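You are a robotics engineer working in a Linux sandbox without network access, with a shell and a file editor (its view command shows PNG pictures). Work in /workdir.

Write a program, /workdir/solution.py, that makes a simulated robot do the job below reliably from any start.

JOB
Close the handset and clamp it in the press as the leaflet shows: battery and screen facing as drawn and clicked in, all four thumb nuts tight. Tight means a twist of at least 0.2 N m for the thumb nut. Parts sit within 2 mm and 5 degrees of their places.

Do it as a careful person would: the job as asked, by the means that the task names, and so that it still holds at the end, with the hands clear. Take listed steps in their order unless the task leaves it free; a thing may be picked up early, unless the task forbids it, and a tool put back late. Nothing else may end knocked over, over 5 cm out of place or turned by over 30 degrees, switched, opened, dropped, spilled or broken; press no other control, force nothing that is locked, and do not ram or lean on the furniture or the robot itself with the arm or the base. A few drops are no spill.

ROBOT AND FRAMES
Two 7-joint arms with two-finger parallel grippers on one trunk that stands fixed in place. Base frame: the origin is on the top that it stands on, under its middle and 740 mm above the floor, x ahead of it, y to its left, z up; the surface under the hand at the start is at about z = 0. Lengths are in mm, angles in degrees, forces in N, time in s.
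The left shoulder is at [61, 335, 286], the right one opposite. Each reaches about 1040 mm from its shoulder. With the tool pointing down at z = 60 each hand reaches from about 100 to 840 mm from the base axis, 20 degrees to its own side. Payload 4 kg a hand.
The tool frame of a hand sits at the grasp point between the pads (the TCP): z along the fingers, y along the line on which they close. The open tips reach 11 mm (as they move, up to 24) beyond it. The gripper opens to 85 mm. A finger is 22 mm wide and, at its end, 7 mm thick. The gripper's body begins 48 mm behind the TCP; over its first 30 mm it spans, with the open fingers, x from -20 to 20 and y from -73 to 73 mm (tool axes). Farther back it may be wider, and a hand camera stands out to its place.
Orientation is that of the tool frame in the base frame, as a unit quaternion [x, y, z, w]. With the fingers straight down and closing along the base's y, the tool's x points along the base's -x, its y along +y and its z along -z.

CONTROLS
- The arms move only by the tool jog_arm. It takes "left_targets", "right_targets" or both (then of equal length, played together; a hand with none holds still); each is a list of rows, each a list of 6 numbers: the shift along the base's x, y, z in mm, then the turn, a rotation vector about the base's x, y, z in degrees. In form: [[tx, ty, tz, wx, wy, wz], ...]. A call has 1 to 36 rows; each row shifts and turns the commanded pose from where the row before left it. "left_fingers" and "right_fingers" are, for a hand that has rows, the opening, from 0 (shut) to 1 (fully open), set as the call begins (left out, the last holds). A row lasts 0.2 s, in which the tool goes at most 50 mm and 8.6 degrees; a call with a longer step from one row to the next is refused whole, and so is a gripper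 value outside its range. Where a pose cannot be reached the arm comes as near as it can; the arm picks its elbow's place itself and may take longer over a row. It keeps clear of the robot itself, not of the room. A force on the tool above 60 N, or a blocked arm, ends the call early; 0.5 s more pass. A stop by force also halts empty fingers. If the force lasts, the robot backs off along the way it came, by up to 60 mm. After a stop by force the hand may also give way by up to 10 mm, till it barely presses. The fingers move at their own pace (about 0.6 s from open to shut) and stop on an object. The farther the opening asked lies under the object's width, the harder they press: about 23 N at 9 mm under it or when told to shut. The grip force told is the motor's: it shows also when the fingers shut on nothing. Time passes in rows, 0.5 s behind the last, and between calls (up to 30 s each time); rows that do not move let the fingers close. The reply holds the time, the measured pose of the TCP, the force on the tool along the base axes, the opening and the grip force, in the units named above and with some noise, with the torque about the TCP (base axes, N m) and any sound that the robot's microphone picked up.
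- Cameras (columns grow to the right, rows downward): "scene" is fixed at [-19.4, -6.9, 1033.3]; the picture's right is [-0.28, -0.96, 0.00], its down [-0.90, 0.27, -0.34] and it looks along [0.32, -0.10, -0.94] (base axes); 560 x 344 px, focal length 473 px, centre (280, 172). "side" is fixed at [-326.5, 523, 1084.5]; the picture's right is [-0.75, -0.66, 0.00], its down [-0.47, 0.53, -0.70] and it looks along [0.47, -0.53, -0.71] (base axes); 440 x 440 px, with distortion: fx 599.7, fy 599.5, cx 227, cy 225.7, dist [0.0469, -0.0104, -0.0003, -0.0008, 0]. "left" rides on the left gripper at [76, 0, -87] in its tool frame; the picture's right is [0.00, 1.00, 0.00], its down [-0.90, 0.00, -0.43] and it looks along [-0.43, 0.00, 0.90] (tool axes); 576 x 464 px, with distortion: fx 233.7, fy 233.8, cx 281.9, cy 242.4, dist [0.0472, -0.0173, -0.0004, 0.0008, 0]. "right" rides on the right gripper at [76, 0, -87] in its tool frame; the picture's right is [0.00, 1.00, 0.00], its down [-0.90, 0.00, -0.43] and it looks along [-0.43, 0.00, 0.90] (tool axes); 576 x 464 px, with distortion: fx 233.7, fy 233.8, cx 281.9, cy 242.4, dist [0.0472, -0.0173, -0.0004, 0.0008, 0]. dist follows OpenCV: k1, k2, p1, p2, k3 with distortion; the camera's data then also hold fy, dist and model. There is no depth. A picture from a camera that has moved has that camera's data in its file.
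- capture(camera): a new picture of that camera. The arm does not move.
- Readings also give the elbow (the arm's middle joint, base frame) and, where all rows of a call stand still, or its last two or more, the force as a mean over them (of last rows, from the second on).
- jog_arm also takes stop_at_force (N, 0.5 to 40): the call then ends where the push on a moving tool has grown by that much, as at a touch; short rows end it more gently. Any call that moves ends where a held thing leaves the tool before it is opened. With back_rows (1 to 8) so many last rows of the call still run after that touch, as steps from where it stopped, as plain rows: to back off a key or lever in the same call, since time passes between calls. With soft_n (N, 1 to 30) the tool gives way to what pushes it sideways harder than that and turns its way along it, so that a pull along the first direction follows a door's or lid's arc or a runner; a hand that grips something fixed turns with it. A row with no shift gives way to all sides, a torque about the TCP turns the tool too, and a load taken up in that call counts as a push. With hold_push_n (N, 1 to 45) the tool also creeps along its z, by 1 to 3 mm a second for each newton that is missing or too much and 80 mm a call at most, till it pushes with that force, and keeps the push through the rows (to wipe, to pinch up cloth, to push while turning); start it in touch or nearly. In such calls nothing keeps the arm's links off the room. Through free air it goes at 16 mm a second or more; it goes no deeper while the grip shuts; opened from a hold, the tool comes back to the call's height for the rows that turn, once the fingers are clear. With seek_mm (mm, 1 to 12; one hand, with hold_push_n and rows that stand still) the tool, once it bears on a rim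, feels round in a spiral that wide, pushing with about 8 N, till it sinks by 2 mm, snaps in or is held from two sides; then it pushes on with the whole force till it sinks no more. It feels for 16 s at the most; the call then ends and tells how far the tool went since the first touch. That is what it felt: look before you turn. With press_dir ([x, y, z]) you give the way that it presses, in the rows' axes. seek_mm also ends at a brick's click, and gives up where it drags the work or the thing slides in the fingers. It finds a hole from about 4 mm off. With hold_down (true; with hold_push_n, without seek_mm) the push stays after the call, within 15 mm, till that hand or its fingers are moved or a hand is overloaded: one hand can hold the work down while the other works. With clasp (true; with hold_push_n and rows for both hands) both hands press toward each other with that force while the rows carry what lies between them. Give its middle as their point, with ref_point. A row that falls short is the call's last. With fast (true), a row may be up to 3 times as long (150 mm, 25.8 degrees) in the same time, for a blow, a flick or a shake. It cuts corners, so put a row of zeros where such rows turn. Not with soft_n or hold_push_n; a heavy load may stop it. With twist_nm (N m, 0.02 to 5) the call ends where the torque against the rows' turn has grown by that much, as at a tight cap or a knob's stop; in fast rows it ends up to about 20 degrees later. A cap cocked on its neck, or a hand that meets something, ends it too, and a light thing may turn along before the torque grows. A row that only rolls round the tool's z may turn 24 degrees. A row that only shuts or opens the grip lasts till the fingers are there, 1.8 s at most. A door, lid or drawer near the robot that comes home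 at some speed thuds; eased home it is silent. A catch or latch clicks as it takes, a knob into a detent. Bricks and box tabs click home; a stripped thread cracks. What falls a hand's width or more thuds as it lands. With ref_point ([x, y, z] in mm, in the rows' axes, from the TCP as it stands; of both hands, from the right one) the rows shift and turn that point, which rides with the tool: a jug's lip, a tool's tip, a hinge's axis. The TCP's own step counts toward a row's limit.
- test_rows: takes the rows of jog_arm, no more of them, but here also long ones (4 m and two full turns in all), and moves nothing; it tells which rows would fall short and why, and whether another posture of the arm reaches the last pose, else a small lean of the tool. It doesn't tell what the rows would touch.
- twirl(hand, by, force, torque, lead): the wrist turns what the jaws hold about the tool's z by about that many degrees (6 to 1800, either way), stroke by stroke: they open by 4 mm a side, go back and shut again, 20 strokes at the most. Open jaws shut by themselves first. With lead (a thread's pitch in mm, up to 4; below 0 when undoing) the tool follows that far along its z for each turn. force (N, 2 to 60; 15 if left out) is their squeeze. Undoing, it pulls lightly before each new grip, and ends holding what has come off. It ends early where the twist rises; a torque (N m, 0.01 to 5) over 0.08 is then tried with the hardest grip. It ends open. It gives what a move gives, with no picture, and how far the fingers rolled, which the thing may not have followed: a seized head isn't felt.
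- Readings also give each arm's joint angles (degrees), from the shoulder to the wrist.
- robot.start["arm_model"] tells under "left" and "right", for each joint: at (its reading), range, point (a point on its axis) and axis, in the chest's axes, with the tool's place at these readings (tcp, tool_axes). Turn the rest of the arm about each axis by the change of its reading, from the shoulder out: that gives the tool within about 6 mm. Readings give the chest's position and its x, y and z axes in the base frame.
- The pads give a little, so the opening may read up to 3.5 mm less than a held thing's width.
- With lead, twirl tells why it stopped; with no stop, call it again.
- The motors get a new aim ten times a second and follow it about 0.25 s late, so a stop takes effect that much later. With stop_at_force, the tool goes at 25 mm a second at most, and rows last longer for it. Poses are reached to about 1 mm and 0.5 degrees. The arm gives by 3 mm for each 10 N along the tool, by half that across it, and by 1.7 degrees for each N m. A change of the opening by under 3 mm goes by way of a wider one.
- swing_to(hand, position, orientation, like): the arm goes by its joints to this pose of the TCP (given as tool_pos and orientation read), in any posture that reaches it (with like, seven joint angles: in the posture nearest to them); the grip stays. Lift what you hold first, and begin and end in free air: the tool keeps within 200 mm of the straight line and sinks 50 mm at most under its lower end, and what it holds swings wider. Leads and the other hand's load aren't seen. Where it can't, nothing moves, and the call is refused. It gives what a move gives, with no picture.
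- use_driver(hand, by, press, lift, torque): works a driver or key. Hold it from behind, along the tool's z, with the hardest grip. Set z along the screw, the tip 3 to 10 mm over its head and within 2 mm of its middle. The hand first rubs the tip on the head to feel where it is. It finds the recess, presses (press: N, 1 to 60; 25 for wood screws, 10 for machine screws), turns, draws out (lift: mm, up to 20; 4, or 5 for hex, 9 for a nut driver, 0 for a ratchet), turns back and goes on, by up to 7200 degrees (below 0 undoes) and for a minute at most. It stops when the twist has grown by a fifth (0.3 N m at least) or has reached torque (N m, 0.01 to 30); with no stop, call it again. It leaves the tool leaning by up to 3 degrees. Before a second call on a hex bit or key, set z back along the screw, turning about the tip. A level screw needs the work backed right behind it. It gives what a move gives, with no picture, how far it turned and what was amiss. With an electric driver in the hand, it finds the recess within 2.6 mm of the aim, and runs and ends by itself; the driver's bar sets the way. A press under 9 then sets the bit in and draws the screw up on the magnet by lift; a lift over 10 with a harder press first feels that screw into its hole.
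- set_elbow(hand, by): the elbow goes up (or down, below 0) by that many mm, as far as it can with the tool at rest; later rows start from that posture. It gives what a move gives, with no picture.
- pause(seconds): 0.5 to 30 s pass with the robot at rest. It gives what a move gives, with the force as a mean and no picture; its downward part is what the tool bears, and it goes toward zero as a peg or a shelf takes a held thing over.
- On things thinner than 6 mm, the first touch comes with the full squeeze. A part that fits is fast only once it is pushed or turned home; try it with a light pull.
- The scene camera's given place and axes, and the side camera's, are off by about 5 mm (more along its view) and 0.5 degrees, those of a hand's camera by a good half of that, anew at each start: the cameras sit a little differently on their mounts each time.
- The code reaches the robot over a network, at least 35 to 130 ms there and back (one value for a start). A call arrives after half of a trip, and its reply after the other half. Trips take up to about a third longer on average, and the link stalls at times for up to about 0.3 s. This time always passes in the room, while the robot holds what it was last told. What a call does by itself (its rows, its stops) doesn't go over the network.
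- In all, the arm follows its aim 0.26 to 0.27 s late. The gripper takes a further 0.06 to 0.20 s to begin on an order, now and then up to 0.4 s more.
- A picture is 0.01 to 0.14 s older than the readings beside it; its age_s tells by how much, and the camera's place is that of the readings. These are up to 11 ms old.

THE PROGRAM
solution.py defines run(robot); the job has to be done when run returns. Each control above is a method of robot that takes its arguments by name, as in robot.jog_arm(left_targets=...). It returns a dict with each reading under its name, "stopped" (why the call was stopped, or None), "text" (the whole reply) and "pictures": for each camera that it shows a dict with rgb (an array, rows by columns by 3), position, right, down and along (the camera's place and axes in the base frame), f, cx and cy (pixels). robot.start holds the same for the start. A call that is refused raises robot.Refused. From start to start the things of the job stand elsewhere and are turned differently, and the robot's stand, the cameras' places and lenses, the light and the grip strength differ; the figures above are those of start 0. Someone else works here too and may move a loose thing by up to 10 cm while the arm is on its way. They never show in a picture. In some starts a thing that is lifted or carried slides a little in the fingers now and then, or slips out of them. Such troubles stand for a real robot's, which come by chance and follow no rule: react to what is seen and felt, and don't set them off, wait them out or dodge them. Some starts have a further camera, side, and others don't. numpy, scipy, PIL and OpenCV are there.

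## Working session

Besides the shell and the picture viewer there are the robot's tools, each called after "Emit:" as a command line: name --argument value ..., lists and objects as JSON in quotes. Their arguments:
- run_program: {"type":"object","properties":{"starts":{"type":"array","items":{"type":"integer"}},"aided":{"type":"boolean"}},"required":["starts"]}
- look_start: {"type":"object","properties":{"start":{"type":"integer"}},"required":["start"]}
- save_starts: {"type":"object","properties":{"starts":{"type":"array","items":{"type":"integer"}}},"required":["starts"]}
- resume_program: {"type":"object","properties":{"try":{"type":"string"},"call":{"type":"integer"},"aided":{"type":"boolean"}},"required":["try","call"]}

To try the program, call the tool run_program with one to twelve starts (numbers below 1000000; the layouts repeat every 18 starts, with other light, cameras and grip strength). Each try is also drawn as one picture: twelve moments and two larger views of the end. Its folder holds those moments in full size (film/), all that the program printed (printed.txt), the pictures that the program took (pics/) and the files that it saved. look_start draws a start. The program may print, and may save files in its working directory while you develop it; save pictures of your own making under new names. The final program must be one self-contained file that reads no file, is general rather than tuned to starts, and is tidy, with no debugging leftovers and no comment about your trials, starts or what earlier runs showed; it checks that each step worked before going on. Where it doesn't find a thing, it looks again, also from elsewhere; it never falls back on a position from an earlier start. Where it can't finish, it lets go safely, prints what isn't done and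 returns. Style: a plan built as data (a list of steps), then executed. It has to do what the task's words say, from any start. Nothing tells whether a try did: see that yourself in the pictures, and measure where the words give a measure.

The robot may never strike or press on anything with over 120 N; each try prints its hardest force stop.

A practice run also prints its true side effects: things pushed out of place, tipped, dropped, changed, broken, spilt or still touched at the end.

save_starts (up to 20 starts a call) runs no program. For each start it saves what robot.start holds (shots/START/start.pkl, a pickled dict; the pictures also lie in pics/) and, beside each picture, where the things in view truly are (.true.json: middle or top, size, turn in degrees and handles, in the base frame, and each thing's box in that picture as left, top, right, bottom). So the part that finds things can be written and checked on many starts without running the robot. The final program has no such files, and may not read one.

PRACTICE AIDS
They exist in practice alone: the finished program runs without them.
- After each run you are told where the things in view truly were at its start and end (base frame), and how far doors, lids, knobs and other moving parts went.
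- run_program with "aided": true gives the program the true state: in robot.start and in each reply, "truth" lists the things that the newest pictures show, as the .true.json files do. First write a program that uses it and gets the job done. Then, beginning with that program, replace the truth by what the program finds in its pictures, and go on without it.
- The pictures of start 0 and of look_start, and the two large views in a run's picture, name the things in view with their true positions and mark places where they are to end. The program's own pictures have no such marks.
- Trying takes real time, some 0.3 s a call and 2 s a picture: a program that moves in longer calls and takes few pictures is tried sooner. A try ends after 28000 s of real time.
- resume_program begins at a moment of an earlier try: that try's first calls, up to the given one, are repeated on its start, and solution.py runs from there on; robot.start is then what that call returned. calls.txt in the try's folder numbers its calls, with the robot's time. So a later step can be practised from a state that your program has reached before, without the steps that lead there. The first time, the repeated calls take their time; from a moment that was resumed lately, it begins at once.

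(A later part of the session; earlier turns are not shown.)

View /workdir/dev/a.png

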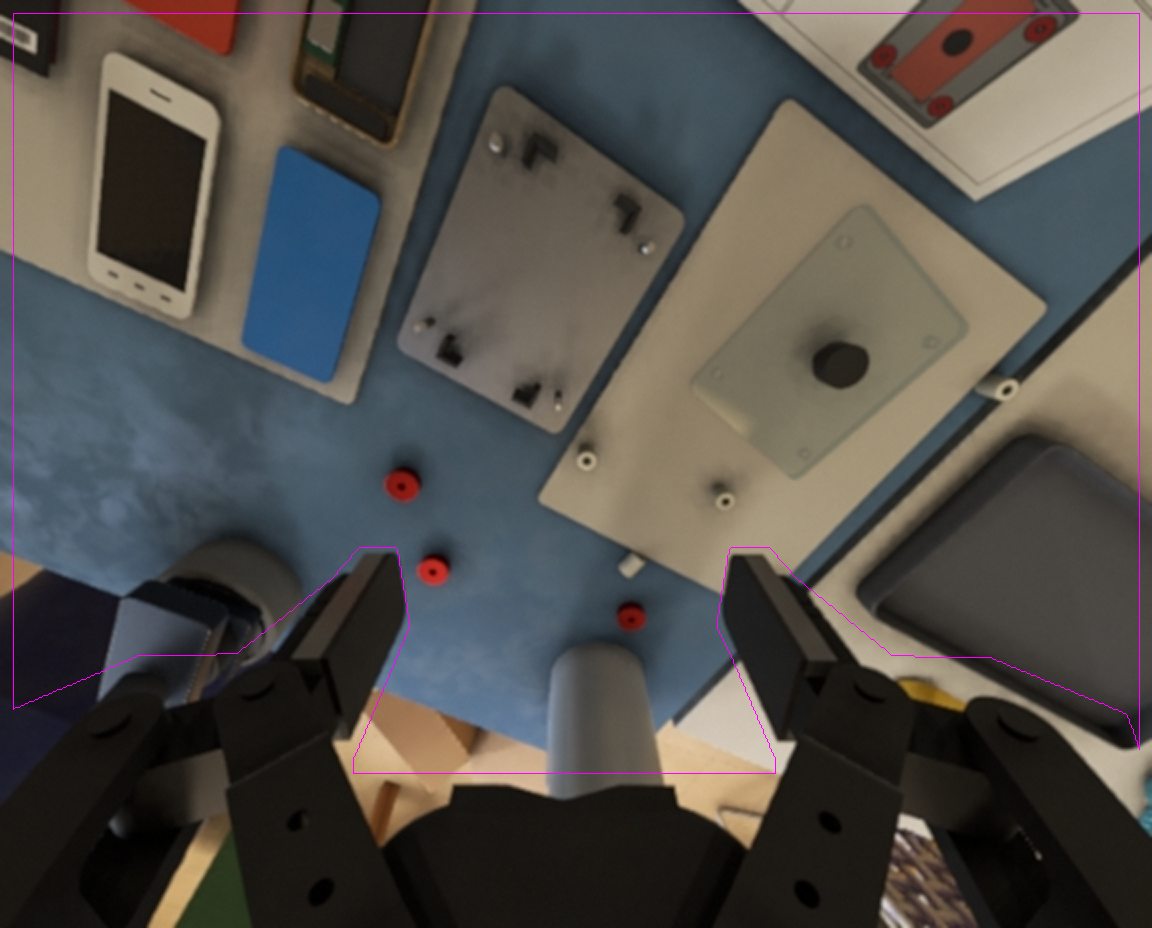

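```bash
cd /workdir/dev; wc -l *.py; cat a_core.py b_parts.py
```

```text
   354 a_core.py
   114 b_parts.py
    25 c1.py
    14 c2.py
     9 c3.py
   296 c_see.py
   420 d_job.py
    15 data.py
    29 dbg.py
    30 ds.py
    32 e_survey.py
     4 ed.py
    17 k1.py
    28 kin.py
    24 m1.py
    22 mkres.py
    12 mont.py
    11 moved.py
    12 p1.py
    27 p10.py
    24 p11.py
    14 p12.py
     6 p13.py
     7 p2.py
    15 p3.py
    13 p4.py
    28 p5.py
    20 p6.py
    16 p7.py
    18 p8.py
    25 p9.py
     4 q1.py
     5 q2.py
    52 spy.py
    10 t1.py
    19 t2.py
     5 t3.py
     9 tab.py
    12 truth.py
    63 vis0.py
     8 vw.py
     5 x1.py
    94 xlib.py
  1967 total
"""Close the handset and clamp it in the screen press, in the leaflet's order.

The right hand does the work and finds everything with its own camera. Lengths are in mm
and angles in degrees. A pose is a 4x4 matrix; a part's pose lies in its middle, with x
along its length and z along its height.
"""
import contextlib
import functools
import heapq
import itertools
from collections.abc import Callable
from dataclasses import dataclass, field

import cv2
import numpy as np
from scipy import fft
from scipy.spatial.transform import Rotation


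class Setback(Exception):
    """A step did not go as meant. It may be tried again after a fresh look."""


# ---------------------------------------------------------------- geometry

UP = np.array([0.0, 0.0, 1.0])


def frame(shift=(0, 0, 0), turn=(0, 0, 0)):
    """The pose with this position and this rotation vector."""
    pose = np.eye(4)
    pose[:3, :3] = cv2.Rodrigues(np.radians(np.array(turn, float)))[0]
    pose[:3, 3] = shift
    return pose


def spin(angle):
    return frame(turn=(0, 0, angle))


FLIP = frame(turn=(180, 0, 0))


def pointing(point, heading, lean=0):
    """The tool pointing down, its camera toward the heading; a lean lowers the camera."""
    return frame(point) @ spin(heading) @ frame(turn=(0, lean, 0)) @ FLIP


def raised(pose, height):
    return frame((0, 0, height)) @ pose


def backed(pose, distance):
    """The tool drawn back along its fingers."""
    return pose @ frame((0, 0, -distance))


def moved(pose, step):
    """The pose shifted, and turned about its own origin, along the outer axes."""
    result = frame(pose[:3, 3] + step[:3], step[3:])
    result[:3, :3] = result[:3, :3] @ pose[:3, :3]
    return result


def step_to(start, goal):
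    """The shift and the turn that lead from one pose to another."""
    turn = cv2.Rodrigues(goal[:3, :3] @ start[:3, :3].T)[0].ravel()
    return np.r_[goal[:3, 3] - start[:3, 3], np.degrees(turn)]


def apply(pose, points):
    return np.asarray(points, float) @ pose[:3, :3].T + pose[:3, 3]


def inverse(pose):
    return np.linalg.inv(pose)


def norm(vectors):
    return np.linalg.norm(vectors, axis=-1)


def wrap(angle):
    return (angle + 180) % 360 - 180


def azimuth(vector):
    return np.degrees(np.arctan2(vector[1], vector[0]))


def slope(pose):
    """The angle between the pose's z axis and the vertical, up or down."""
    return np.degrees(np.arccos(min(1.0, abs(pose[2, 2]))))


def tipping(axis):
    """The shortest turn that takes the vertical into this axis."""
    side = np.cross(UP, axis)
    return side / max(norm(side), 1e-9) * np.degrees(np.arctan2(norm(side), axis[2]))


def lattice(*axes):
    return np.stack(np.meshgrid(*axes, indexing="ij"), -1).reshape(-1, len(axes))


@dataclass
class Solid:
    """An upright prism with rounded corners, to be kept clear of."""
    pose: np.ndarray
    size: tuple
    corner: float = 0

    def distance(self, points):
        beyond = abs(apply(inverse(self.pose), points)) - np.array(self.size) / 2
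        flat = beyond[..., :2] + self.corner
        side = norm(np.maximum(flat, 0)) + np.minimum(flat.max(-1), 0) - self.corner
        both = np.stack([side, beyond[..., 2]], -1)
        return norm(np.maximum(both, 0)) + np.minimum(both.max(-1), 0)


def column(point, diameter, height):
    return Solid(frame((point[0], point[1], height / 2)), (diameter, diameter, height), diameter / 2)


# ---------------------------------------------------------------- the robot

TRUNK = [column((0, 0), 96, 60), column((0, 0), 36, 2000), Solid(frame((0, 0, 96)), (142, 54, 20))]
HOVER = 48              # the hand waits and looks this far from where it grips or lets go
WRIST = 310             # from the tool point back to the wrist's bend
HAND_BALLS = np.array(  # x, y, z, radius: camera, its bracket, the box opposite, the wrist
    [(76, 0, -87, 21), (52, 0, -106, 16), (-45, 0, -82, 24), (-45, 0, -103, 24),
     (58, 22, -187, 36), (58, -22, -187, 36), (0, 0, -105, 38)]
    + [(0, 0, z, 46) for z in range(-140, -341, -25)], float)


def tip_depth(gap):
    """How far the fingertips reach beyond the tool point."""
    return float(np.interp(gap, [0, 20, 33, 45, 59, 70, 85], [24, 24.2, 23.3, 21.7, 19.2, 16.4, 11.1]))


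def finger_blocks(gap, count=2):
    """The fingers' links as clouds of points in the tool frame."""
    half, tip = gap / 2, tip_depth(gap)
    sections = np.array([  # z, half width, inner and outer y
        (tip, 11, half, half + 7), (tip - 12, 11, half, half + 8), (tip - 36, 12, half, half + 15),
        (tip - 43, 20, half - 1, half + 22), (tip - 53, 20, half - 3, half + 32),
        (-88, 20, 0, 48 + 0.6 * half)])
    along, across, out = lattice(*[np.linspace(0, 1, count)] * 3).T
    blocks = []
    for side, (first, last) in itertools.product((1, -1), zip(sections, sections[1:])):
        z, width, inner, outer = (first + along[:, None] * (last - first)).T
        blocks.append(np.c_[(2 * across - 1) * width, side * (inner + out * (outer - inner)), z])
    return blocks


def hand_balls(gap, load=()):
    """The hand, with the points of what it holds, as balls in the tool frame."""
    points = np.concatenate(finger_blocks(gap, 3) + [np.reshape(load, (-1, 3))])
    return np.r_[np.c_[points, np.zeros(len(points))], HAND_BALLS]


def clearance(poses, balls, solids):
    """The least distance from the hand at these poses to the solids, or from its body to the table."""
    points = np.array([apply(pose, balls[:, :3]) for pose in poses])
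    low, high = points.min((0, 1)) - 70, points.max((0, 1)) + 70
    least = min(25.0, (points[..., 2] - balls[:, 3])[:, balls[:, 3] > 0].min() - 5)
    for solid in solids:
        if norm(np.clip(solid.pose[:3, 3], low, high) - solid.pose[:3, 3]) < norm(solid.size) / 2:
            least = min(least, (solid.distance(points) - balls[:, 3]).min())
    return least


class Chain:
    """The kinematics of one arm, in its posture with the elbow up."""

    def __init__(self, start, side):
        model = start["arm_model"][side]
        chest = frame(start["chest position"])
        chest[:3, :3] = np.transpose(start["chest axes"])
        self.home, self.limits = np.array(model["at"]), np.array(model["range"])
        self.points, self.axes = apply(chest, model["point"]), np.array(model["axis"]) @ chest[:3, :3].T
        self.tool = frame(model["tcp"])
        self.tool[:3, :3] = np.transpose(model["tool_axes"])
        self.tool = chest @ self.tool
        self.shoulder = np.r_[self.points[0, :2], self.points[1, 2]]

    def forward(self, joints):
        """The tool's pose, and how it moves with each joint."""
        pose, points, axes = np.eye(4), [], []
        for point, axis, angle in zip(self.points, self.axes, joints - self.home):
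            points.append(apply(pose, point))
            axes.append(pose[:3, :3] @ axis)
            pose = pose @ frame(point, axis * angle) @ frame(-point)
        pose = pose @ self.tool
        return pose, np.c_[np.radians(np.cross(axes, pose[:3, 3] - points)), axes].T

    def wrist(self, pose):
        """From the shoulder to the wrist."""
        return pose[:3, 3] - WRIST * pose[:3, 2] - self.shoulder

    def twist(self, pose):
        """How far the hand is turned from having its camera on the side away from the shoulder."""
        upright = frame(turn=-tipping(-pose[:3, 2])) @ pose
        return wrap(azimuth(upright[:3, 0]) - azimuth(self.wrist(pose)))

    def solve(self, pose):
        """The joint angles for this pose, or None if they would come close to a limit."""
        if not 240 < norm(self.wrist(pose)) < 725:
            return None
        side = self.axes[0, 2]
        joints = np.array([side * azimuth(self.wrist(pose)), 20, 0, 115, 0, 45, side * self.twist(pose)])
        free, weights = [0, 1, 3, 4, 5, 6], np.array([1, 1, 1, 5, 5, 5])
        for _ in range(25):
            reached, rates = self.forward(joints)
            error = weights * step_to(reached, pose)
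            if abs(error).max() < 0.3:
                margin = np.minimum(wrap(joints) - self.limits[:, 0], self.limits[:, 1] - wrap(joints))
                return wrap(joints) if (margin > [10, 5, 0, 1.5, 10, 5, 20]).all() else None
            rates = weights[:, None] * rates[:, free]
            change = np.linalg.solve(rates.T @ rates + 0.03 * np.eye(6), rates.T @ error)
            joints[free] += change * min(1, 25 / abs(change).max())
        return None

    def path(self, start, goal, level, roll=0):
        """Poses from start to goal, crossing at this height or above, clear of the shoulder.

        The last joint's angle at the start, roll, tells which way round the hand is twisted.
        """
        ends = [np.r_[pose[:2, 3], max(pose[2, 3], level), tipping(-pose[:3, 2]), near + wrap(self.twist(pose) - near)]
                for pose, near in ((start, roll), (goal, 0))]
        sweep = azimuth(self.wrist(goal)) - azimuth(self.wrist(start))
        change = ends[1] - ends[0]
        count = max(norm(change[:3]) / 38, np.hypot(norm(change[3:6]), change[6] + sweep) / 8)
        nearest = min(275, norm(self.wrist(start)), norm(self.wrist(goal)))
        poses = []
        for state in np.linspace(*ends, int(count) + 2):
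            pose = frame(state[:3], state[3:6])
            wrist = self.wrist(pose @ FLIP)
            needed = np.sqrt(max(nearest ** 2 - wrist[2] ** 2, 0))
            pose[:2, 3] += wrist[:2] * max(needed / norm(wrist[:2]) - 1, 0)
            poses.append(pose @ spin(state[6] + azimuth(wrist)) @ FLIP)
        return poses + [goal]

    def paths(self, start, goal, roll):
        """Ways from start to goal: ever higher ones, then such that go round the shoulder."""
        levels = (0, 85, 110, 150, 210, 280)
        for level in levels:
            yield self.path(start, goal, level, roll)
        bearing = np.mean([azimuth(self.wrist(pose)) for pose in (start, goal)])
        for level in levels[2:]:
            halfway = pointing((*self.shoulder[:2], level), bearing) @ frame((280, 0, 0))
            yield self.path(start, halfway, level, roll) + self.path(halfway, goal, level)


def subdivided(start, poses, stride=40, twist=8.4):
    """The way through the poses, cut into steps no longer than a row's."""
    result = []
    for pose in poses:
        step = step_to(start, pose)
        count = int(np.ceil(max(norm(step[:3]) / stride, norm(step[3:]) / twist) - 0.01))
        result += [moved(start, step * (k + 1) / count) for k in range(count)]
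        start = result[-1] if result else start
    return result


class Arm:
    """One arm. Every move is reckoned from the measured pose."""

    def __init__(self, robot, side):
        self.robot, self.side, self.reply = robot, side, robot.start
        self.chain = Chain(robot.start, side)
        self.snaps = 0

    def call(self, control, **arguments):
        try:
            self.reply = getattr(self.robot, control)(**arguments)
        except self.robot.Refused as refusal:
            raise Setback(f"{control} was refused: {refusal}") from refusal
        self.snaps += "snap" in self.reply["text"].partition("heard:")[2].split("\n")[0]
        return self.reply["stopped"]

    def read(self, name):
        return np.array(self.reply[f"{self.side}_{name}"], float)

    @property
    def pose(self):
        pose = frame(self.read("tool_pos"))
        pose[:3, :3] = Rotation.from_quat(self.read("orientation")).as_matrix()
        return pose

    @property
    def gap(self):
        return float(self.read("finger_gap"))

    def jog(self, rows, gap=None, **options):
        """Run the rows. Returns why they were stopped, if they were."""
        if gap is not None:
            options[f"{self.side}_fingers"] = float(np.clip(gap / 85, 0, 1))
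        rows = np.reshape(rows, (-1, 6)).round(3).tolist() or [[0.0] * 6]
        for first in range(0, len(rows), 36):
            if self.call("jog_arm", **{f"{self.side}_targets": rows[first:first + 36]}, **options):
                break
        return self.reply["stopped"]

    def follow(self, poses, gap=None, stride=40, **options):
        poses = [self.pose] + subdivided(self.pose, poses, stride)
        return self.jog([step_to(*pair) for pair in zip(poses, poses[1:])], gap, **options)

    def move(self, *poses, gap=None, stride=40):
        """Go through free air."""
        stopped = self.follow(poses, gap, stride)
        miss = norm(step_to(self.pose, poses[-1])[:3])
        if stopped or miss > 8:
            raise Setback(f"a move ended {miss:.0f} mm short: {stopped or 'out of reach'}")

    def settle(self, pose):
        """Take out what friction leaves of a move's error."""
        for _ in range(6):
            error = step_to(self.pose, pose)
            if norm(error[:2]) > 0.55 or abs(error[2]) > 0.7 or norm(error[3:]) > 0.5:
                self.jog([error])

    def touch(self, pose, force, stride=5):
        """Go slowly toward the pose until something pushes back. Returns the way left."""
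        start = self.pose
        way = step_to(start, pose)[:3]
        self.follow([pose], stride=stride, stop_at_force=force)
        return step_to(self.pose, pose)[:3] @ way / norm(way)

    def fingers(self, gap):
        self.jog([], gap)

    def swing(self, pose):
        """Go to the pose by the joints, ending with the elbow up."""
        quaternion = Rotation.from_matrix(pose[:3, :3]).as_quat()
        joints = self.chain.solve(pose)
        if joints is None or self.call("swing_to", hand=self.side, position=pose[:3, 3].tolist(),
                                       orientation=quaternion.tolist(), like=joints.tolist()):
            raise Setback("the arm could not swing to its place")

    def travel(self, goal, solids, gap=None, load=()):
        """Go to the goal by the lowest way that is clear of the solids."""
        start, balls = self.pose, hand_balls(max(self.gap, gap or 0), load)
        wanted = min(10, clearance([start, goal], balls, solids) - 1)
        best = (-np.inf, None)
        for path in self.chain.paths(start, goal, self.read("joint angles")[6]):
            best = max(best, (clearance(subdivided(start, path, 15), balls, solids), path), key=lambda b: b[0])
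            if best[0] >= wanted:
                break
        if best[0] < min(wanted, 2):
            raise Setback("there is no clear way for the hand")
        self.move(*best[1], gap=gap)
        if abs(self.read("joint angles")[2]) > 35:
            self.call("set_elbow", hand=self.side, by=300)
# ---------------------------------------------------------------- the parts

@dataclass(frozen=True)
class Shape:
    name: str
    size: tuple             # length, width, height
    corner: float           # radius of the outline's corners
    tips: float = 0         # height of the fingertips above its underside, when held
    bore: float = 0         # diameter of the hole, for the round parts
    hub: float = 0          # height of the narrow foot that it stands on
    period: int = 360       # turned by this angle it fits its place just as well
    count: int = 1

    @property
    def width(self):
        """Its width between the fingers."""
        return KNOB.size[1] if self is PLATE else self.size[1]

    @property
    def ends(self):
        """The ways up in which it fits its place."""
        return [np.eye(4), FLIP] if self is SLEEVE else [np.eye(4)]


BASE = Shape("press base", (160, 128, 16), 9)
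BLUE_PAD = Shape("blue pad", (124, 59, 4), 8, tips=0.8, period=180)
HANDSET = Shape("open handset", (124, 59, 7), 8, tips=1.5)
BATTERY = Shape("battery", (80, 33, 4), 1, tips=1.0)
SCREEN = Shape("screen", (124, 59, 4), 8, tips=1.0)
RED_PAD = Shape("red pad", (124, 59, 5), 8, tips=1.0, period=180)
SLEEVE = Shape("sleeve", (14, 14, 19), 7, tips=6, bore=6.5, period=15, count=4)
PLATE = Shape("clear plate", (144, 118, 8), 8, tips=21, period=180)
KNOB = Shape("knob", (28, 28, 16), 14)
NUT = Shape("thumb nut", (25.5, 25.5, 15), 12.75, tips=4, bore=6, hub=5, period=15, count=4)

LEANS = np.array([0, 2.5, -2.5, 5, -5, 9, -9, 14, -14, 20, -20, 27, -27, 35, -35, 45, -45])
KNOB_ON_PLATE = frame((0, 0, 22))
STUDS = [(52, 48), (-52, -48), (-52, 48), (52, -48)]    # on the base, in crosswise order
STUD_TOP, GUIDE_TOP = 34, 16.5                          # above the base's top face
LEAFLET = frame((168, 0, -8), (0, 30, 0)) @ frame((50, 0, 150))     # leans back behind the base


@dataclass(eq=False)
class Part:
    shape: Shape
    pose: np.ndarray
    score: float = 0
    views: list = field(default_factory=list)   # the pictures that show it at this pose

    @property
    def position(self):
        return self.pose[:3, 3]

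    @property
    def bottom(self):
        return apply(self.pose, hull_points(self.shape))[:, 2].min()

    def solids(self):
        solids = [Solid(self.pose, self.shape.size, self.shape.corner)]
        if self.shape is PLATE:
            solids.append(Solid(self.pose @ frame((0, 0, 15)), (28, 28, 30), 14))
        if self.shape is BASE:
            solids.append(Solid(self.pose @ LEAFLET, (100, 1200, 310)))
            for x, y in np.sign(STUDS):
                solids.append(Solid(self.pose @ frame((52 * x, 48 * y, 8)), (6, 6, 2 * STUD_TOP), 3))
                solids.append(Solid(self.pose @ frame((60 * x, 27.5 * y, 8)), (15, 15, 2 * GUIDE_TOP)))
        return solids


def hull_points(shape):
    """Points round the rims of a part's two faces."""
    half = np.array(shape.size) / 2
    if shape.bore:
        angles, sides = lattice(np.radians(range(0, 360, 30)), (-1, 1)).T
        return np.c_[np.cos(angles), np.sin(angles), sides] * half
    return lattice(np.linspace(-1, 1, 9), np.linspace(-1, 1, 5), (-1, 1)) * half


def tips_above(tool, gap, level):
    """The tool's pose, raised as far as it takes to keep the fingertips above the level."""
    corners = lattice((-11, 11), (-gap / 2 - 7, gap / 2 + 7), [tip_depth(gap)])
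    return raised(tool, max(0, level - apply(tool, corners)[:, 2].min()))


def grips(part, most=45):
    """Ways to take hold of a part, leaning at most so far: (cost, the tool's pose, the part)."""
    shape, floor = part.shape, part.bottom
    underside = -shape.size[2] / 2
    headings = range(0, 360, 15) if shape.bore or shape is PLATE else (0, 180)
    for end, heading, lean in itertools.product(shape.ends, headings, LEANS[abs(LEANS) <= most]):
        grip = backed(pointing((0, 0, underside + shape.tips), heading, lean), tip_depth(shape.width))
        tool = part.pose @ end @ tips_above(grip, shape.width, underside + 0.8)
        if abs(tool[2, 1]) < 0.45 and slope(tool) < 58 and tool[2, 2] < 0:
            yield abs(lean) + slope(tool) + 150 * abs(tool[2, 1]), tips_above(tool, shape.width, floor + 0.8), part


def ranked(options, chain, balls, solids, retreat):
    """Yield the options that the arm can reach and leave untouched, cheapest first.

    An option starts with its cost and a tool pose; retreat(pose, mm) is the way out from there.
    """
    numbers = itertools.count()
    queue = [(option[0] + abs(chain.twist(option[1])) / 25, next(numbers), False, option) for option in options]
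    heapq.heapify(queue)
    while queue:
        cost, number, checked, option = heapq.heappop(queue)
        if checked:
            yield option
            continue
        poses = [retreat(option[1], distance) for distance in (0, 10, 25, HOVER)]
        if chain.solve(poses[0]) is not None and chain.solve(poses[-1]) is not None:
            room = clearance(poses, balls, solids)
            if room > 1:
                heapq.heappush(queue, (cost + 2 * max(0, 9 - room) ** 1.5, number, True, option))
```

```bash
cd /workdir/dev; cat c_see.py
```

```text
# ---------------------------------------------------------------- pictures

class Mount:
    """How the hand's camera sits off the place that the robot gives for it."""
    error = np.eye(4)


class View:
    """A picture of the hand's camera."""

    def __init__(self, picture, tool, gap, mount, load=()):
        self.image, self.tool, self.mount = np.float32(picture["rgb"]), tool, mount
        self.given = frame(picture["position"])
        self.given[:3, :3] = np.transpose([picture["right"], picture["down"], picture["along"]])
        self.focal = np.array([picture["f"], picture.get("fy", picture["f"])])
        self.centre = np.array([picture["cx"], picture["cy"]])
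        self.lens = picture.get("dist", np.zeros(5))
        self.free = np.zeros(self.image.shape[:2], np.uint8)
        self.free[4:-75, 4:-4] = 1          # the gripper's body fills the lowest rows
        for block in finger_blocks(gap) + ([load] if len(load) else []):
            cv2.fillConvexPoly(self.free, cv2.convexHull(self.project(apply(tool, block)).astype(np.int32)), 0)
        self.free = cv2.erode(self.free, np.ones((5, 5), np.uint8))

    @property
    def camera(self):
        return self.given @ self.mount.error

    def project(self, points, camera=None):
        """The columns and rows at which these points show."""
        seen = apply(inverse(self.camera if camera is None else camera), points)
        flat = np.clip(seen[..., :2] / np.maximum(seen[..., 2:], 1), -1.6, 1.6)
        square = np.minimum((flat ** 2).sum(-1, keepdims=True), 3)
        k1, k2, p1, p2, k3 = self.lens
        radial = 1 + square * (k1 + square * (k2 + square * k3)) + 2 * (flat @ [p2, p1])[..., None]
        return (flat * radial + square * [p2, p1]) * self.focal + self.centre

    def colours(self, pixels):
        grid = np.float32(pixels).reshape(-1, *pixels.shape[-2:])
        return cv2.remap(self.image, grid, None, cv2.INTER_CUBIC).reshape(*pixels.shape[:-1], 3)

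    def shows(self, pixels):
        columns, rows = np.moveaxis(np.clip(pixels, 0, np.array(self.free.shape[::-1]) - 1).astype(int), -1, 0)
        return self.free[rows, columns] > 0


@functools.cache
def outline(size, corner):
    """Points round a rectangle with rounded corners, and their outward normals."""
    points, normals = [], []
    for quarter in range(4):
        turn = spin(90 * quarter)[:3, :3]
        ahead, aside = np.roll(size[:2], quarter) / 2 - corner
        count = int(aside / 2)
        angles = np.radians(np.r_[np.zeros(count), np.arange(7.5, 90, 15) if corner > 2 else []])
        offsets = np.r_[(np.arange(count) + 0.5) / max(count, 1) * 2 - 1, np.ones(len(angles) - count)] * aside
        outward = np.c_[np.cos(angles), np.sin(angles), 0 * angles]
        points.append((np.c_[0 * angles + ahead, offsets, 0 * angles] + corner * outward) @ turn.T)
        normals.append(outward @ turn.T)
    return np.concatenate(points), np.concatenate(normals)


@dataclass
class Looks:
    """What a part looks like."""
    levels: tuple           # the heights that its underside is likely to rest at
    least: float            # the least score at which it counts as seen
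    tint: tuple             # the mix of red, green and blue in which it outshines what lies round it
    patches: list           # (colour, points); the first one sets the brightness
    inlays: tuple = ()      # (size, middle, 1 if it outshines the rest, else -1)


def ring(radius, height):
    angles = np.radians(range(0, 360, 45))
    return np.c_[radius * np.cos(angles), radius * np.sin(angles), 0 * angles + height]


DARK, WHITE, GREY = (43, 37, 31), (183, 165, 137), (110, 98, 83)
PAD_POINTS = lattice((-55, -20, 20, 55), (-24, 0, 24), [2])
LOOKS = {
    BASE: Looks((0,), 0.5, (1, 0, -0.6),
                [(GREY, lattice((-74, -30, 0, 30, 74), (-57, 0, 57), [8])),
                 (DARK, np.r_[lattice((-65, 65), (-27, 27), [24]), lattice((-59, 59), (-32.5, 32.5), [24])])]),
    BLUE_PAD: Looks((14, 5, 0), 0.6, (-1, 0, 1), [((46, 86, 124), PAD_POINTS)]),
    RED_PAD: Looks((14, 5, 0), 0.6, (1, -1, 0), [((138, 45, 26), PAD_POINTS)]),
    HANDSET: Looks((14, 5, 0), 0.35, (1, 0.3, -0.7),
                   [((126, 111, 91), lattice((-25, 2, 30), [18.5], [2.6])),
                    (DARK, lattice((-35, -5, 25), (-18, 0), [0])),
                    ((132, 70, 21), lattice([54], (0, 6, 12), [2])),
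                    ((104, 78, 50), lattice([43], (-20, -8, 4), [-1]))],
                   [((20, 13), (-25, 18.5, 2.6), 1), ((26, 13), (2.1, 18.5, 2.6), 1), ((24, 13), (30.2, 18.5, 2.6), 1),
                    ((7.5, 21.7), (54, 6.2, 2.1), 1), ((80.6, 34), (-2.6, -7.5, -0.3), -1)]),
    BATTERY: Looks((14, 5, 0), 0.35, (0.3, 0, -1),
                   [((165, 108, 20), lattice([36], (-11, 0, 11), [2])),
                    (DARK, lattice((-36, -14, -2, 26), (-11, 0, 11), [2])),
                    (WHITE, lattice([-26], (-10, 0, 10), [2]))],
                   [((9.4, 24.3), (-26.1, 0, 2.3), -1)]),
    SCREEN: Looks((14, 5, 0), 0.45, (0.5, 0.5, 0.5),
                  [(WHITE, lattice((-49, 49, 58), (-10, 10), [2])),
                   (DARK, lattice((-38, 0, 38), (-19, 0, 19), [2])),
                   (WHITE, lattice([53.3], (-15, 15), [2])), (GREY, lattice([-53.3], (-15, 15), [2]))],
                  [((88.7, 50.7), (0, 0, 2.5), -1)]),
    SLEEVE: Looks((0, 5), 0.3, (0.7, 0.5, 0), [(WHITE, ring(5.2, 9.5)), (DARK, ring(0.7, 9.5))]),
    NUT: Looks((0, 5), 0.3, (1, -1, 0), [((157, 29, 20), ring(8, 7.5)), (DARK, ring(0.7, 7.5))]),
    KNOB: Looks((23, 18), 0.45, (-0.5, -0.5, -0.5),
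                [((125, 116, 95), ring(40, -18)), (DARK, np.r_[ring(5, 8), ring(11, 8)])]),
    PLATE: Looks((5, 0), 0.3, (-2.5, 1.6, 0.6), [(DARK, ring(9, 30))]),
}


def edges(shape, eye):
    """The edges that a part shows to an eye in its frame: points, their directions, the ways outward."""
    points, normals = outline(shape.size, shape.corner)
    along, top, bottom = np.cross(UP, normals), shape.size[2] / 2, shape.hub - shape.size[2] / 2
    rays = (eye - points) / norm(eye)
    facing = (rays * normals).sum(1)
    apart = facing * abs(rays[:, 2]) * (top - bottom) > 0.012 * norm(eye)
    found = []
    for side, height in ((1, top), (-1, bottom)):
        if side * (eye[2] - height) > 0:
            chosen = (facing <= 0) | apart
            found.append((points[chosen] + height * UP, along[chosen], normals[chosen]))
            if shape.bore and abs(eye[2]) > 0.4 * norm(eye):
                found.append((normals * shape.bore / 2 + side * top * UP, along, -normals))
        else:
            chosen = (facing > 0) & ((facing < 0.35) | bool(shape.bore))    # more aslant, what it rests on shows
            found.append((points[chosen] + height * UP, along[chosen], normals[chosen] + side * UP))
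    if shape.corner == shape.size[0] / 2 and norm(eye[:2]) > 0.3 * norm(eye):
        reach = np.degrees(np.arccos(min(1, shape.corner / norm(eye[:2]))))
        for angle in azimuth(eye) + np.array([reach, -reach]):
            line = apply(spin(angle), lattice([shape.corner], [0], np.arange(bottom + 2, top - 1, 2.5)))
            found.append((line, 0 * line + UP, line * [1, 1, 0]))
    for size, middle, sign in LOOKS[shape].inlays:
        points, normals = outline(size, 1)
        found.append((points + middle, np.cross(UP, normals), sign * normals))
    return [np.concatenate(each) for each in zip(*found)]


def matches(shape, pose, view, reach):
    """For the part's edge points in view: the nearby edge in the picture, its normal and its contrast."""
    points, *ways = edges(shape, apply(inverse(pose), view.camera[:3, 3]))
    pixels = view.project(apply(pose, points))
    along, outward = (view.project(apply(pose, points + 0.1 * way)) - pixels for way in ways)
    along /= np.maximum(norm(along), 1e-9)[:, None]
    across = along[:, ::-1] * [1, -1]
    across *= np.where((across * outward).sum(1, keepdims=True) < 0, -1, 1)
    steps = np.arange(-reach - 1.5, reach + 1.6, 0.5)
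    lines = pixels[:, None] + steps[:, None] * across[:, None]
    profile = view.colours(lines + np.multiply.outer([-1, 0, 1], along)[:, :, None]).mean(0)
    drop = profile[:, :-2] - profile[:, 2:]
    change = np.maximum(drop @ LOOKS[shape].tint, 0.1 * norm(drop))
    before, here, after = change[:, :-2], change[:, 1:-1], change[:, 2:]
    peaks = np.where((here >= before) & (here > after), here, 0)
    places = steps[2:-2] + 0.25 * (before - after) / np.minimum(before - 2 * here + after, -1e-6)
    best = np.arange(len(points)), (np.sqrt(peaks) * np.exp(-0.5 * (steps[2:-2] / reach) ** 2)).argmax(1)
    targets = pixels + np.clip(places[best], -reach - 1, reach + 1)[:, None] * across
    seen = view.shows(lines).all(1)
    return points[seen], targets[seen], across[seen], np.minimum(peaks[best][seen] / 6, 1)


def fit(shape, pose, views, play, reaches=(5, 3, 2, 1.5), mount_play=(0,) * 6, axes=None):
    """Move a part's pose, within its play along and about its axes, till its edges meet the pictures'.

    With mount_play the camera's mount is corrected as well. With axes the play is in that frame.
    """
    axes = pose if axes is None else axes
    spread, values, mount = np.r_[play, mount_play], np.zeros(12), views[0].mount
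    free, first, inner = np.flatnonzero(spread), mount.error, inverse(axes) @ pose

    def state(values):
        return axes @ frame(values[:3], values[3:6]) @ inner, first @ frame(values[6:9], values[9:])

    def misses(values):
        at, error = state(values)
        return np.concatenate([((view.project(apply(at, points), view.given @ error) - targets) * across).sum(1)
                               for view, (points, targets, across, _) in zip(views, found)])

    for reach in reaches:
        found = [matches(shape, state(values)[0], view, reach) for view in views]
        contrast, miss = np.concatenate([each[3] for each in found]), misses(values)
        rates = np.array([misses(values + 0.01 * np.eye(12)[k]) - miss for k in free]).T * 100
        change = np.zeros(len(free))
        for scale in (reach, reach / 2, reach / 4, reach / 4):
            weights = contrast ** 2 / (1 + ((miss + rates @ change) / scale) ** 2) ** 2
            change = -np.linalg.solve(rates.T * weights @ rates + np.diag(spread[free] ** -2.0),
                                      rates.T * weights @ miss + values[free] / spread[free] ** 2)
        values[free] += change
        mount.error = state(values)[1]
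    return state(values)[0]


def support(shape, pose, view, share=0.6):
    """The share of the part's edges that the picture bears out; zero if too few of them are in view."""
    points, targets, _, contrast = matches(shape, pose, view, 1.5)
    if len(points) < share * len(edges(shape, apply(inverse(pose), view.camera[:3, 3]))[0]):
        return 0.0
    return np.mean(contrast * np.exp(-(norm(view.project(apply(pose, points)) - targets) / 1.2) ** 2))


def likeness(shape, pose, view):
    """How well the picture's colours agree with the part's, from 0 to 1, however bright the light."""
    eye = apply(inverse(pose), view.camera[:3, 3])
    openness = np.clip(eye[2] / norm(eye) / 0.6, -1, 1) if shape.bore else 1
    gain, scores = None, []
    for colour, points in LOOKS[shape].patches[:None if abs(openness) == 1 else 1]:
        pixels = view.project(apply(pose, points * [1, 1, openness]))
        if view.shows(pixels).any():
            wanted = np.log(np.add(colour, 40))
            errors = np.log(np.maximum(view.colours(pixels[view.shows(pixels)]), 0) + 40) - wanted
            light, hue = errors.mean(1), errors.std(1) / (0.08 + 0.45 * wanted.std())
            gain = np.clip(np.median(light), -0.35, 0.35) if gain is None else gain
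            if colour is DARK:
                light, hue = np.maximum(light, gain), hue / 4
            scores.append(np.exp(-((light - gain) / 0.55) ** 2 - hue ** 2).mean())
    return np.sqrt(np.mean(scores) * min(scores)) if scores else 0.0


def proposals(shape, rest, view, count):
    """The poses, turned and shifted from a way of resting, at which a part's outline fits best."""
    cell, eye = min(3, shape.size[1] / 13), view.camera[:3, 3]
    cells = fft.next_fast_len(int(2.2 * eye[2] / cell))
    span, top = (np.arange(cells) - cells / 2) * cell, apply(rest, hull_points(shape))[:, 2].max()
    ground = lattice(eye[0] + span, eye[1] + span, [top]).reshape(cells, cells, 3)
    pixels = view.project(ground)
    along_x, along_y = np.gradient(cv2.GaussianBlur(view.colours(pixels) @ np.float32(LOOKS[shape].tint), (0, 0), 0.8))
    spectrum = fft.fft2((along_x + 1j * along_y) * view.shows(pixels) / (np.hypot(along_x, along_y) + 4))
    points, _, outward = edges(shape, apply(inverse(rest), 1e4 * UP))
    yaws = range(0, 360, 6) if shape.corner < shape.size[0] / 2 else range(0, 180, 20) if slope(rest) > 45 else [0]
    scores = []
    for yaw in yaws:
        turn, pattern = (spin(yaw) @ rest)[:2, :3], np.zeros_like(spectrum)
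        np.add.at(pattern, tuple(np.rint(turn @ points.T / cell).astype(int)), -outward @ turn.T @ [1, 1j])
        scores.append(fft.ifft2(spectrum * fft.fft2(pattern).conj()).real / len(points))
    best = np.max(scores, 0)
    peaks = np.argwhere((best == cv2.dilate(best, np.ones((7, 7)))) & (best > 0.12))
    peaks = sorted(map(tuple, peaks), key=lambda peak: -best[peak])[:count]
    return [frame(ground[peak] * [1, 1, 0]) @ spin(yaws[np.argmax([score[peak] for score in scores])]) @ rest
            for peak in peaks]


def score(shape, pose, view):
    return support(shape, pose, view) * likeness(shape, pose, view)


def facing(shape, pose, view):
    """The pose, or the pose turned end for end if that looks more like the picture."""
    return max((pose, pose @ spin(180)), key=lambda each: score(shape, each, view))


def measure(shape, pose, views, levels=None):
    """The part that lies near this pose, as the pictures that show it place it.

    It stands flat on one of the levels, unless a pose of its own fits clearly better.
    """
    views = [view for view in views if norm(view.camera[:2, 3] - pose[:2, 3]) < 1.3 * view.camera[2, 3]
             and support(shape, pose, view) > 0]
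    if not views:
        return Part(shape, pose)
    nearest = max(views, key=lambda view: score(shape, pose, view))
    ray, turn = pose[:3, 3] - nearest.camera[:3, 3], 0 if shape.bore else 5
    upright = moved(pose, np.r_[0, 0, 0, -tipping(pose[:3, 2])])
    tried = [(0, fit(shape, frame(ray * (level + shape.size[2] / 2 - pose[2, 3]) / ray[2]) @ upright, views,
                     (3, 3, 0, 0, 0, turn), (4, 2.5, 1.5))) for level in levels or LOOKS[shape].levels if slope(pose) < 60]
    tried.append((0.1, fit(shape, pose, views, (3, 3, 3, 15, 15, turn), (4, 3, 3, 2, 2, 1.5))))
    supports = [np.array([support(shape, each, view) for view in views]) for _, each in tried]
    choice = np.argmax([np.mean(each ** 2) ** 0.5 - doubt for each, (doubt, _) in zip(supports, tried)])
    pose = tried[choice][1]
    scores = supports[choice] * [likeness(shape, pose, view) for view in views]
    best = np.sort(np.r_[scores, 0.6 * scores.max()])[-2:].mean()
    return Part(shape, pose, best, [view for view, each in zip(views, scores) if each > 0.4 * best])


def find(shape, views, wanted, vacant):
    """Up to so many parts of a shape, in places that vacant(point) allows."""
    if shape is PLATE:
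        return [plate_at(knob) for knob in find(KNOB, views, wanted, vacant)]
    rests = [frame((0, 0, level + shape.size[2] / 2)) for level in LOOKS[shape].levels[::2]]
    found, parts = [], []
    for rest, view in itertools.product(rests + ([frame((0, 0, 7), (0, 90, 0))] if shape is SLEEVE else []), views):
        for pose in proposals(shape, rest, view, 16 if shape.bore else 4):
            if vacant(pose[:3, 3]):
                pose = facing(shape, fit(shape, pose, [view], (5, 5, 0, 0, 0, 5), (4, 2)), view)
                if score(shape, pose, view) > 0.15 and not any(
                        view in part.views and norm(pose[:2, 3] - part.position[:2]) < 4
                        and abs(slope(pose) - slope(part.pose)) < 45 for part in found):
                    found.append(measure(shape, pose, views))
    for part in sorted(found, key=lambda part: slope(part.pose) / 2000 - part.score):
        if part.score > LOOKS[shape].least and part.bottom > -2.5 and all(
                norm(part.position - other.position) > 0.9 * shape.size[1] for other in parts):
            parts.append(part)
    return parts[:wanted]


def plate_at(knob):
    """The clear plate under its knob."""
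    poses = [knob.pose @ inverse(KNOB_ON_PLATE) @ spin(yaw) for yaw in range(0, 180, 2)]
    return measure(PLATE, max(poses, key=lambda pose: sum(support(PLATE, pose, view) for view in knob.views)), knob.views)
```

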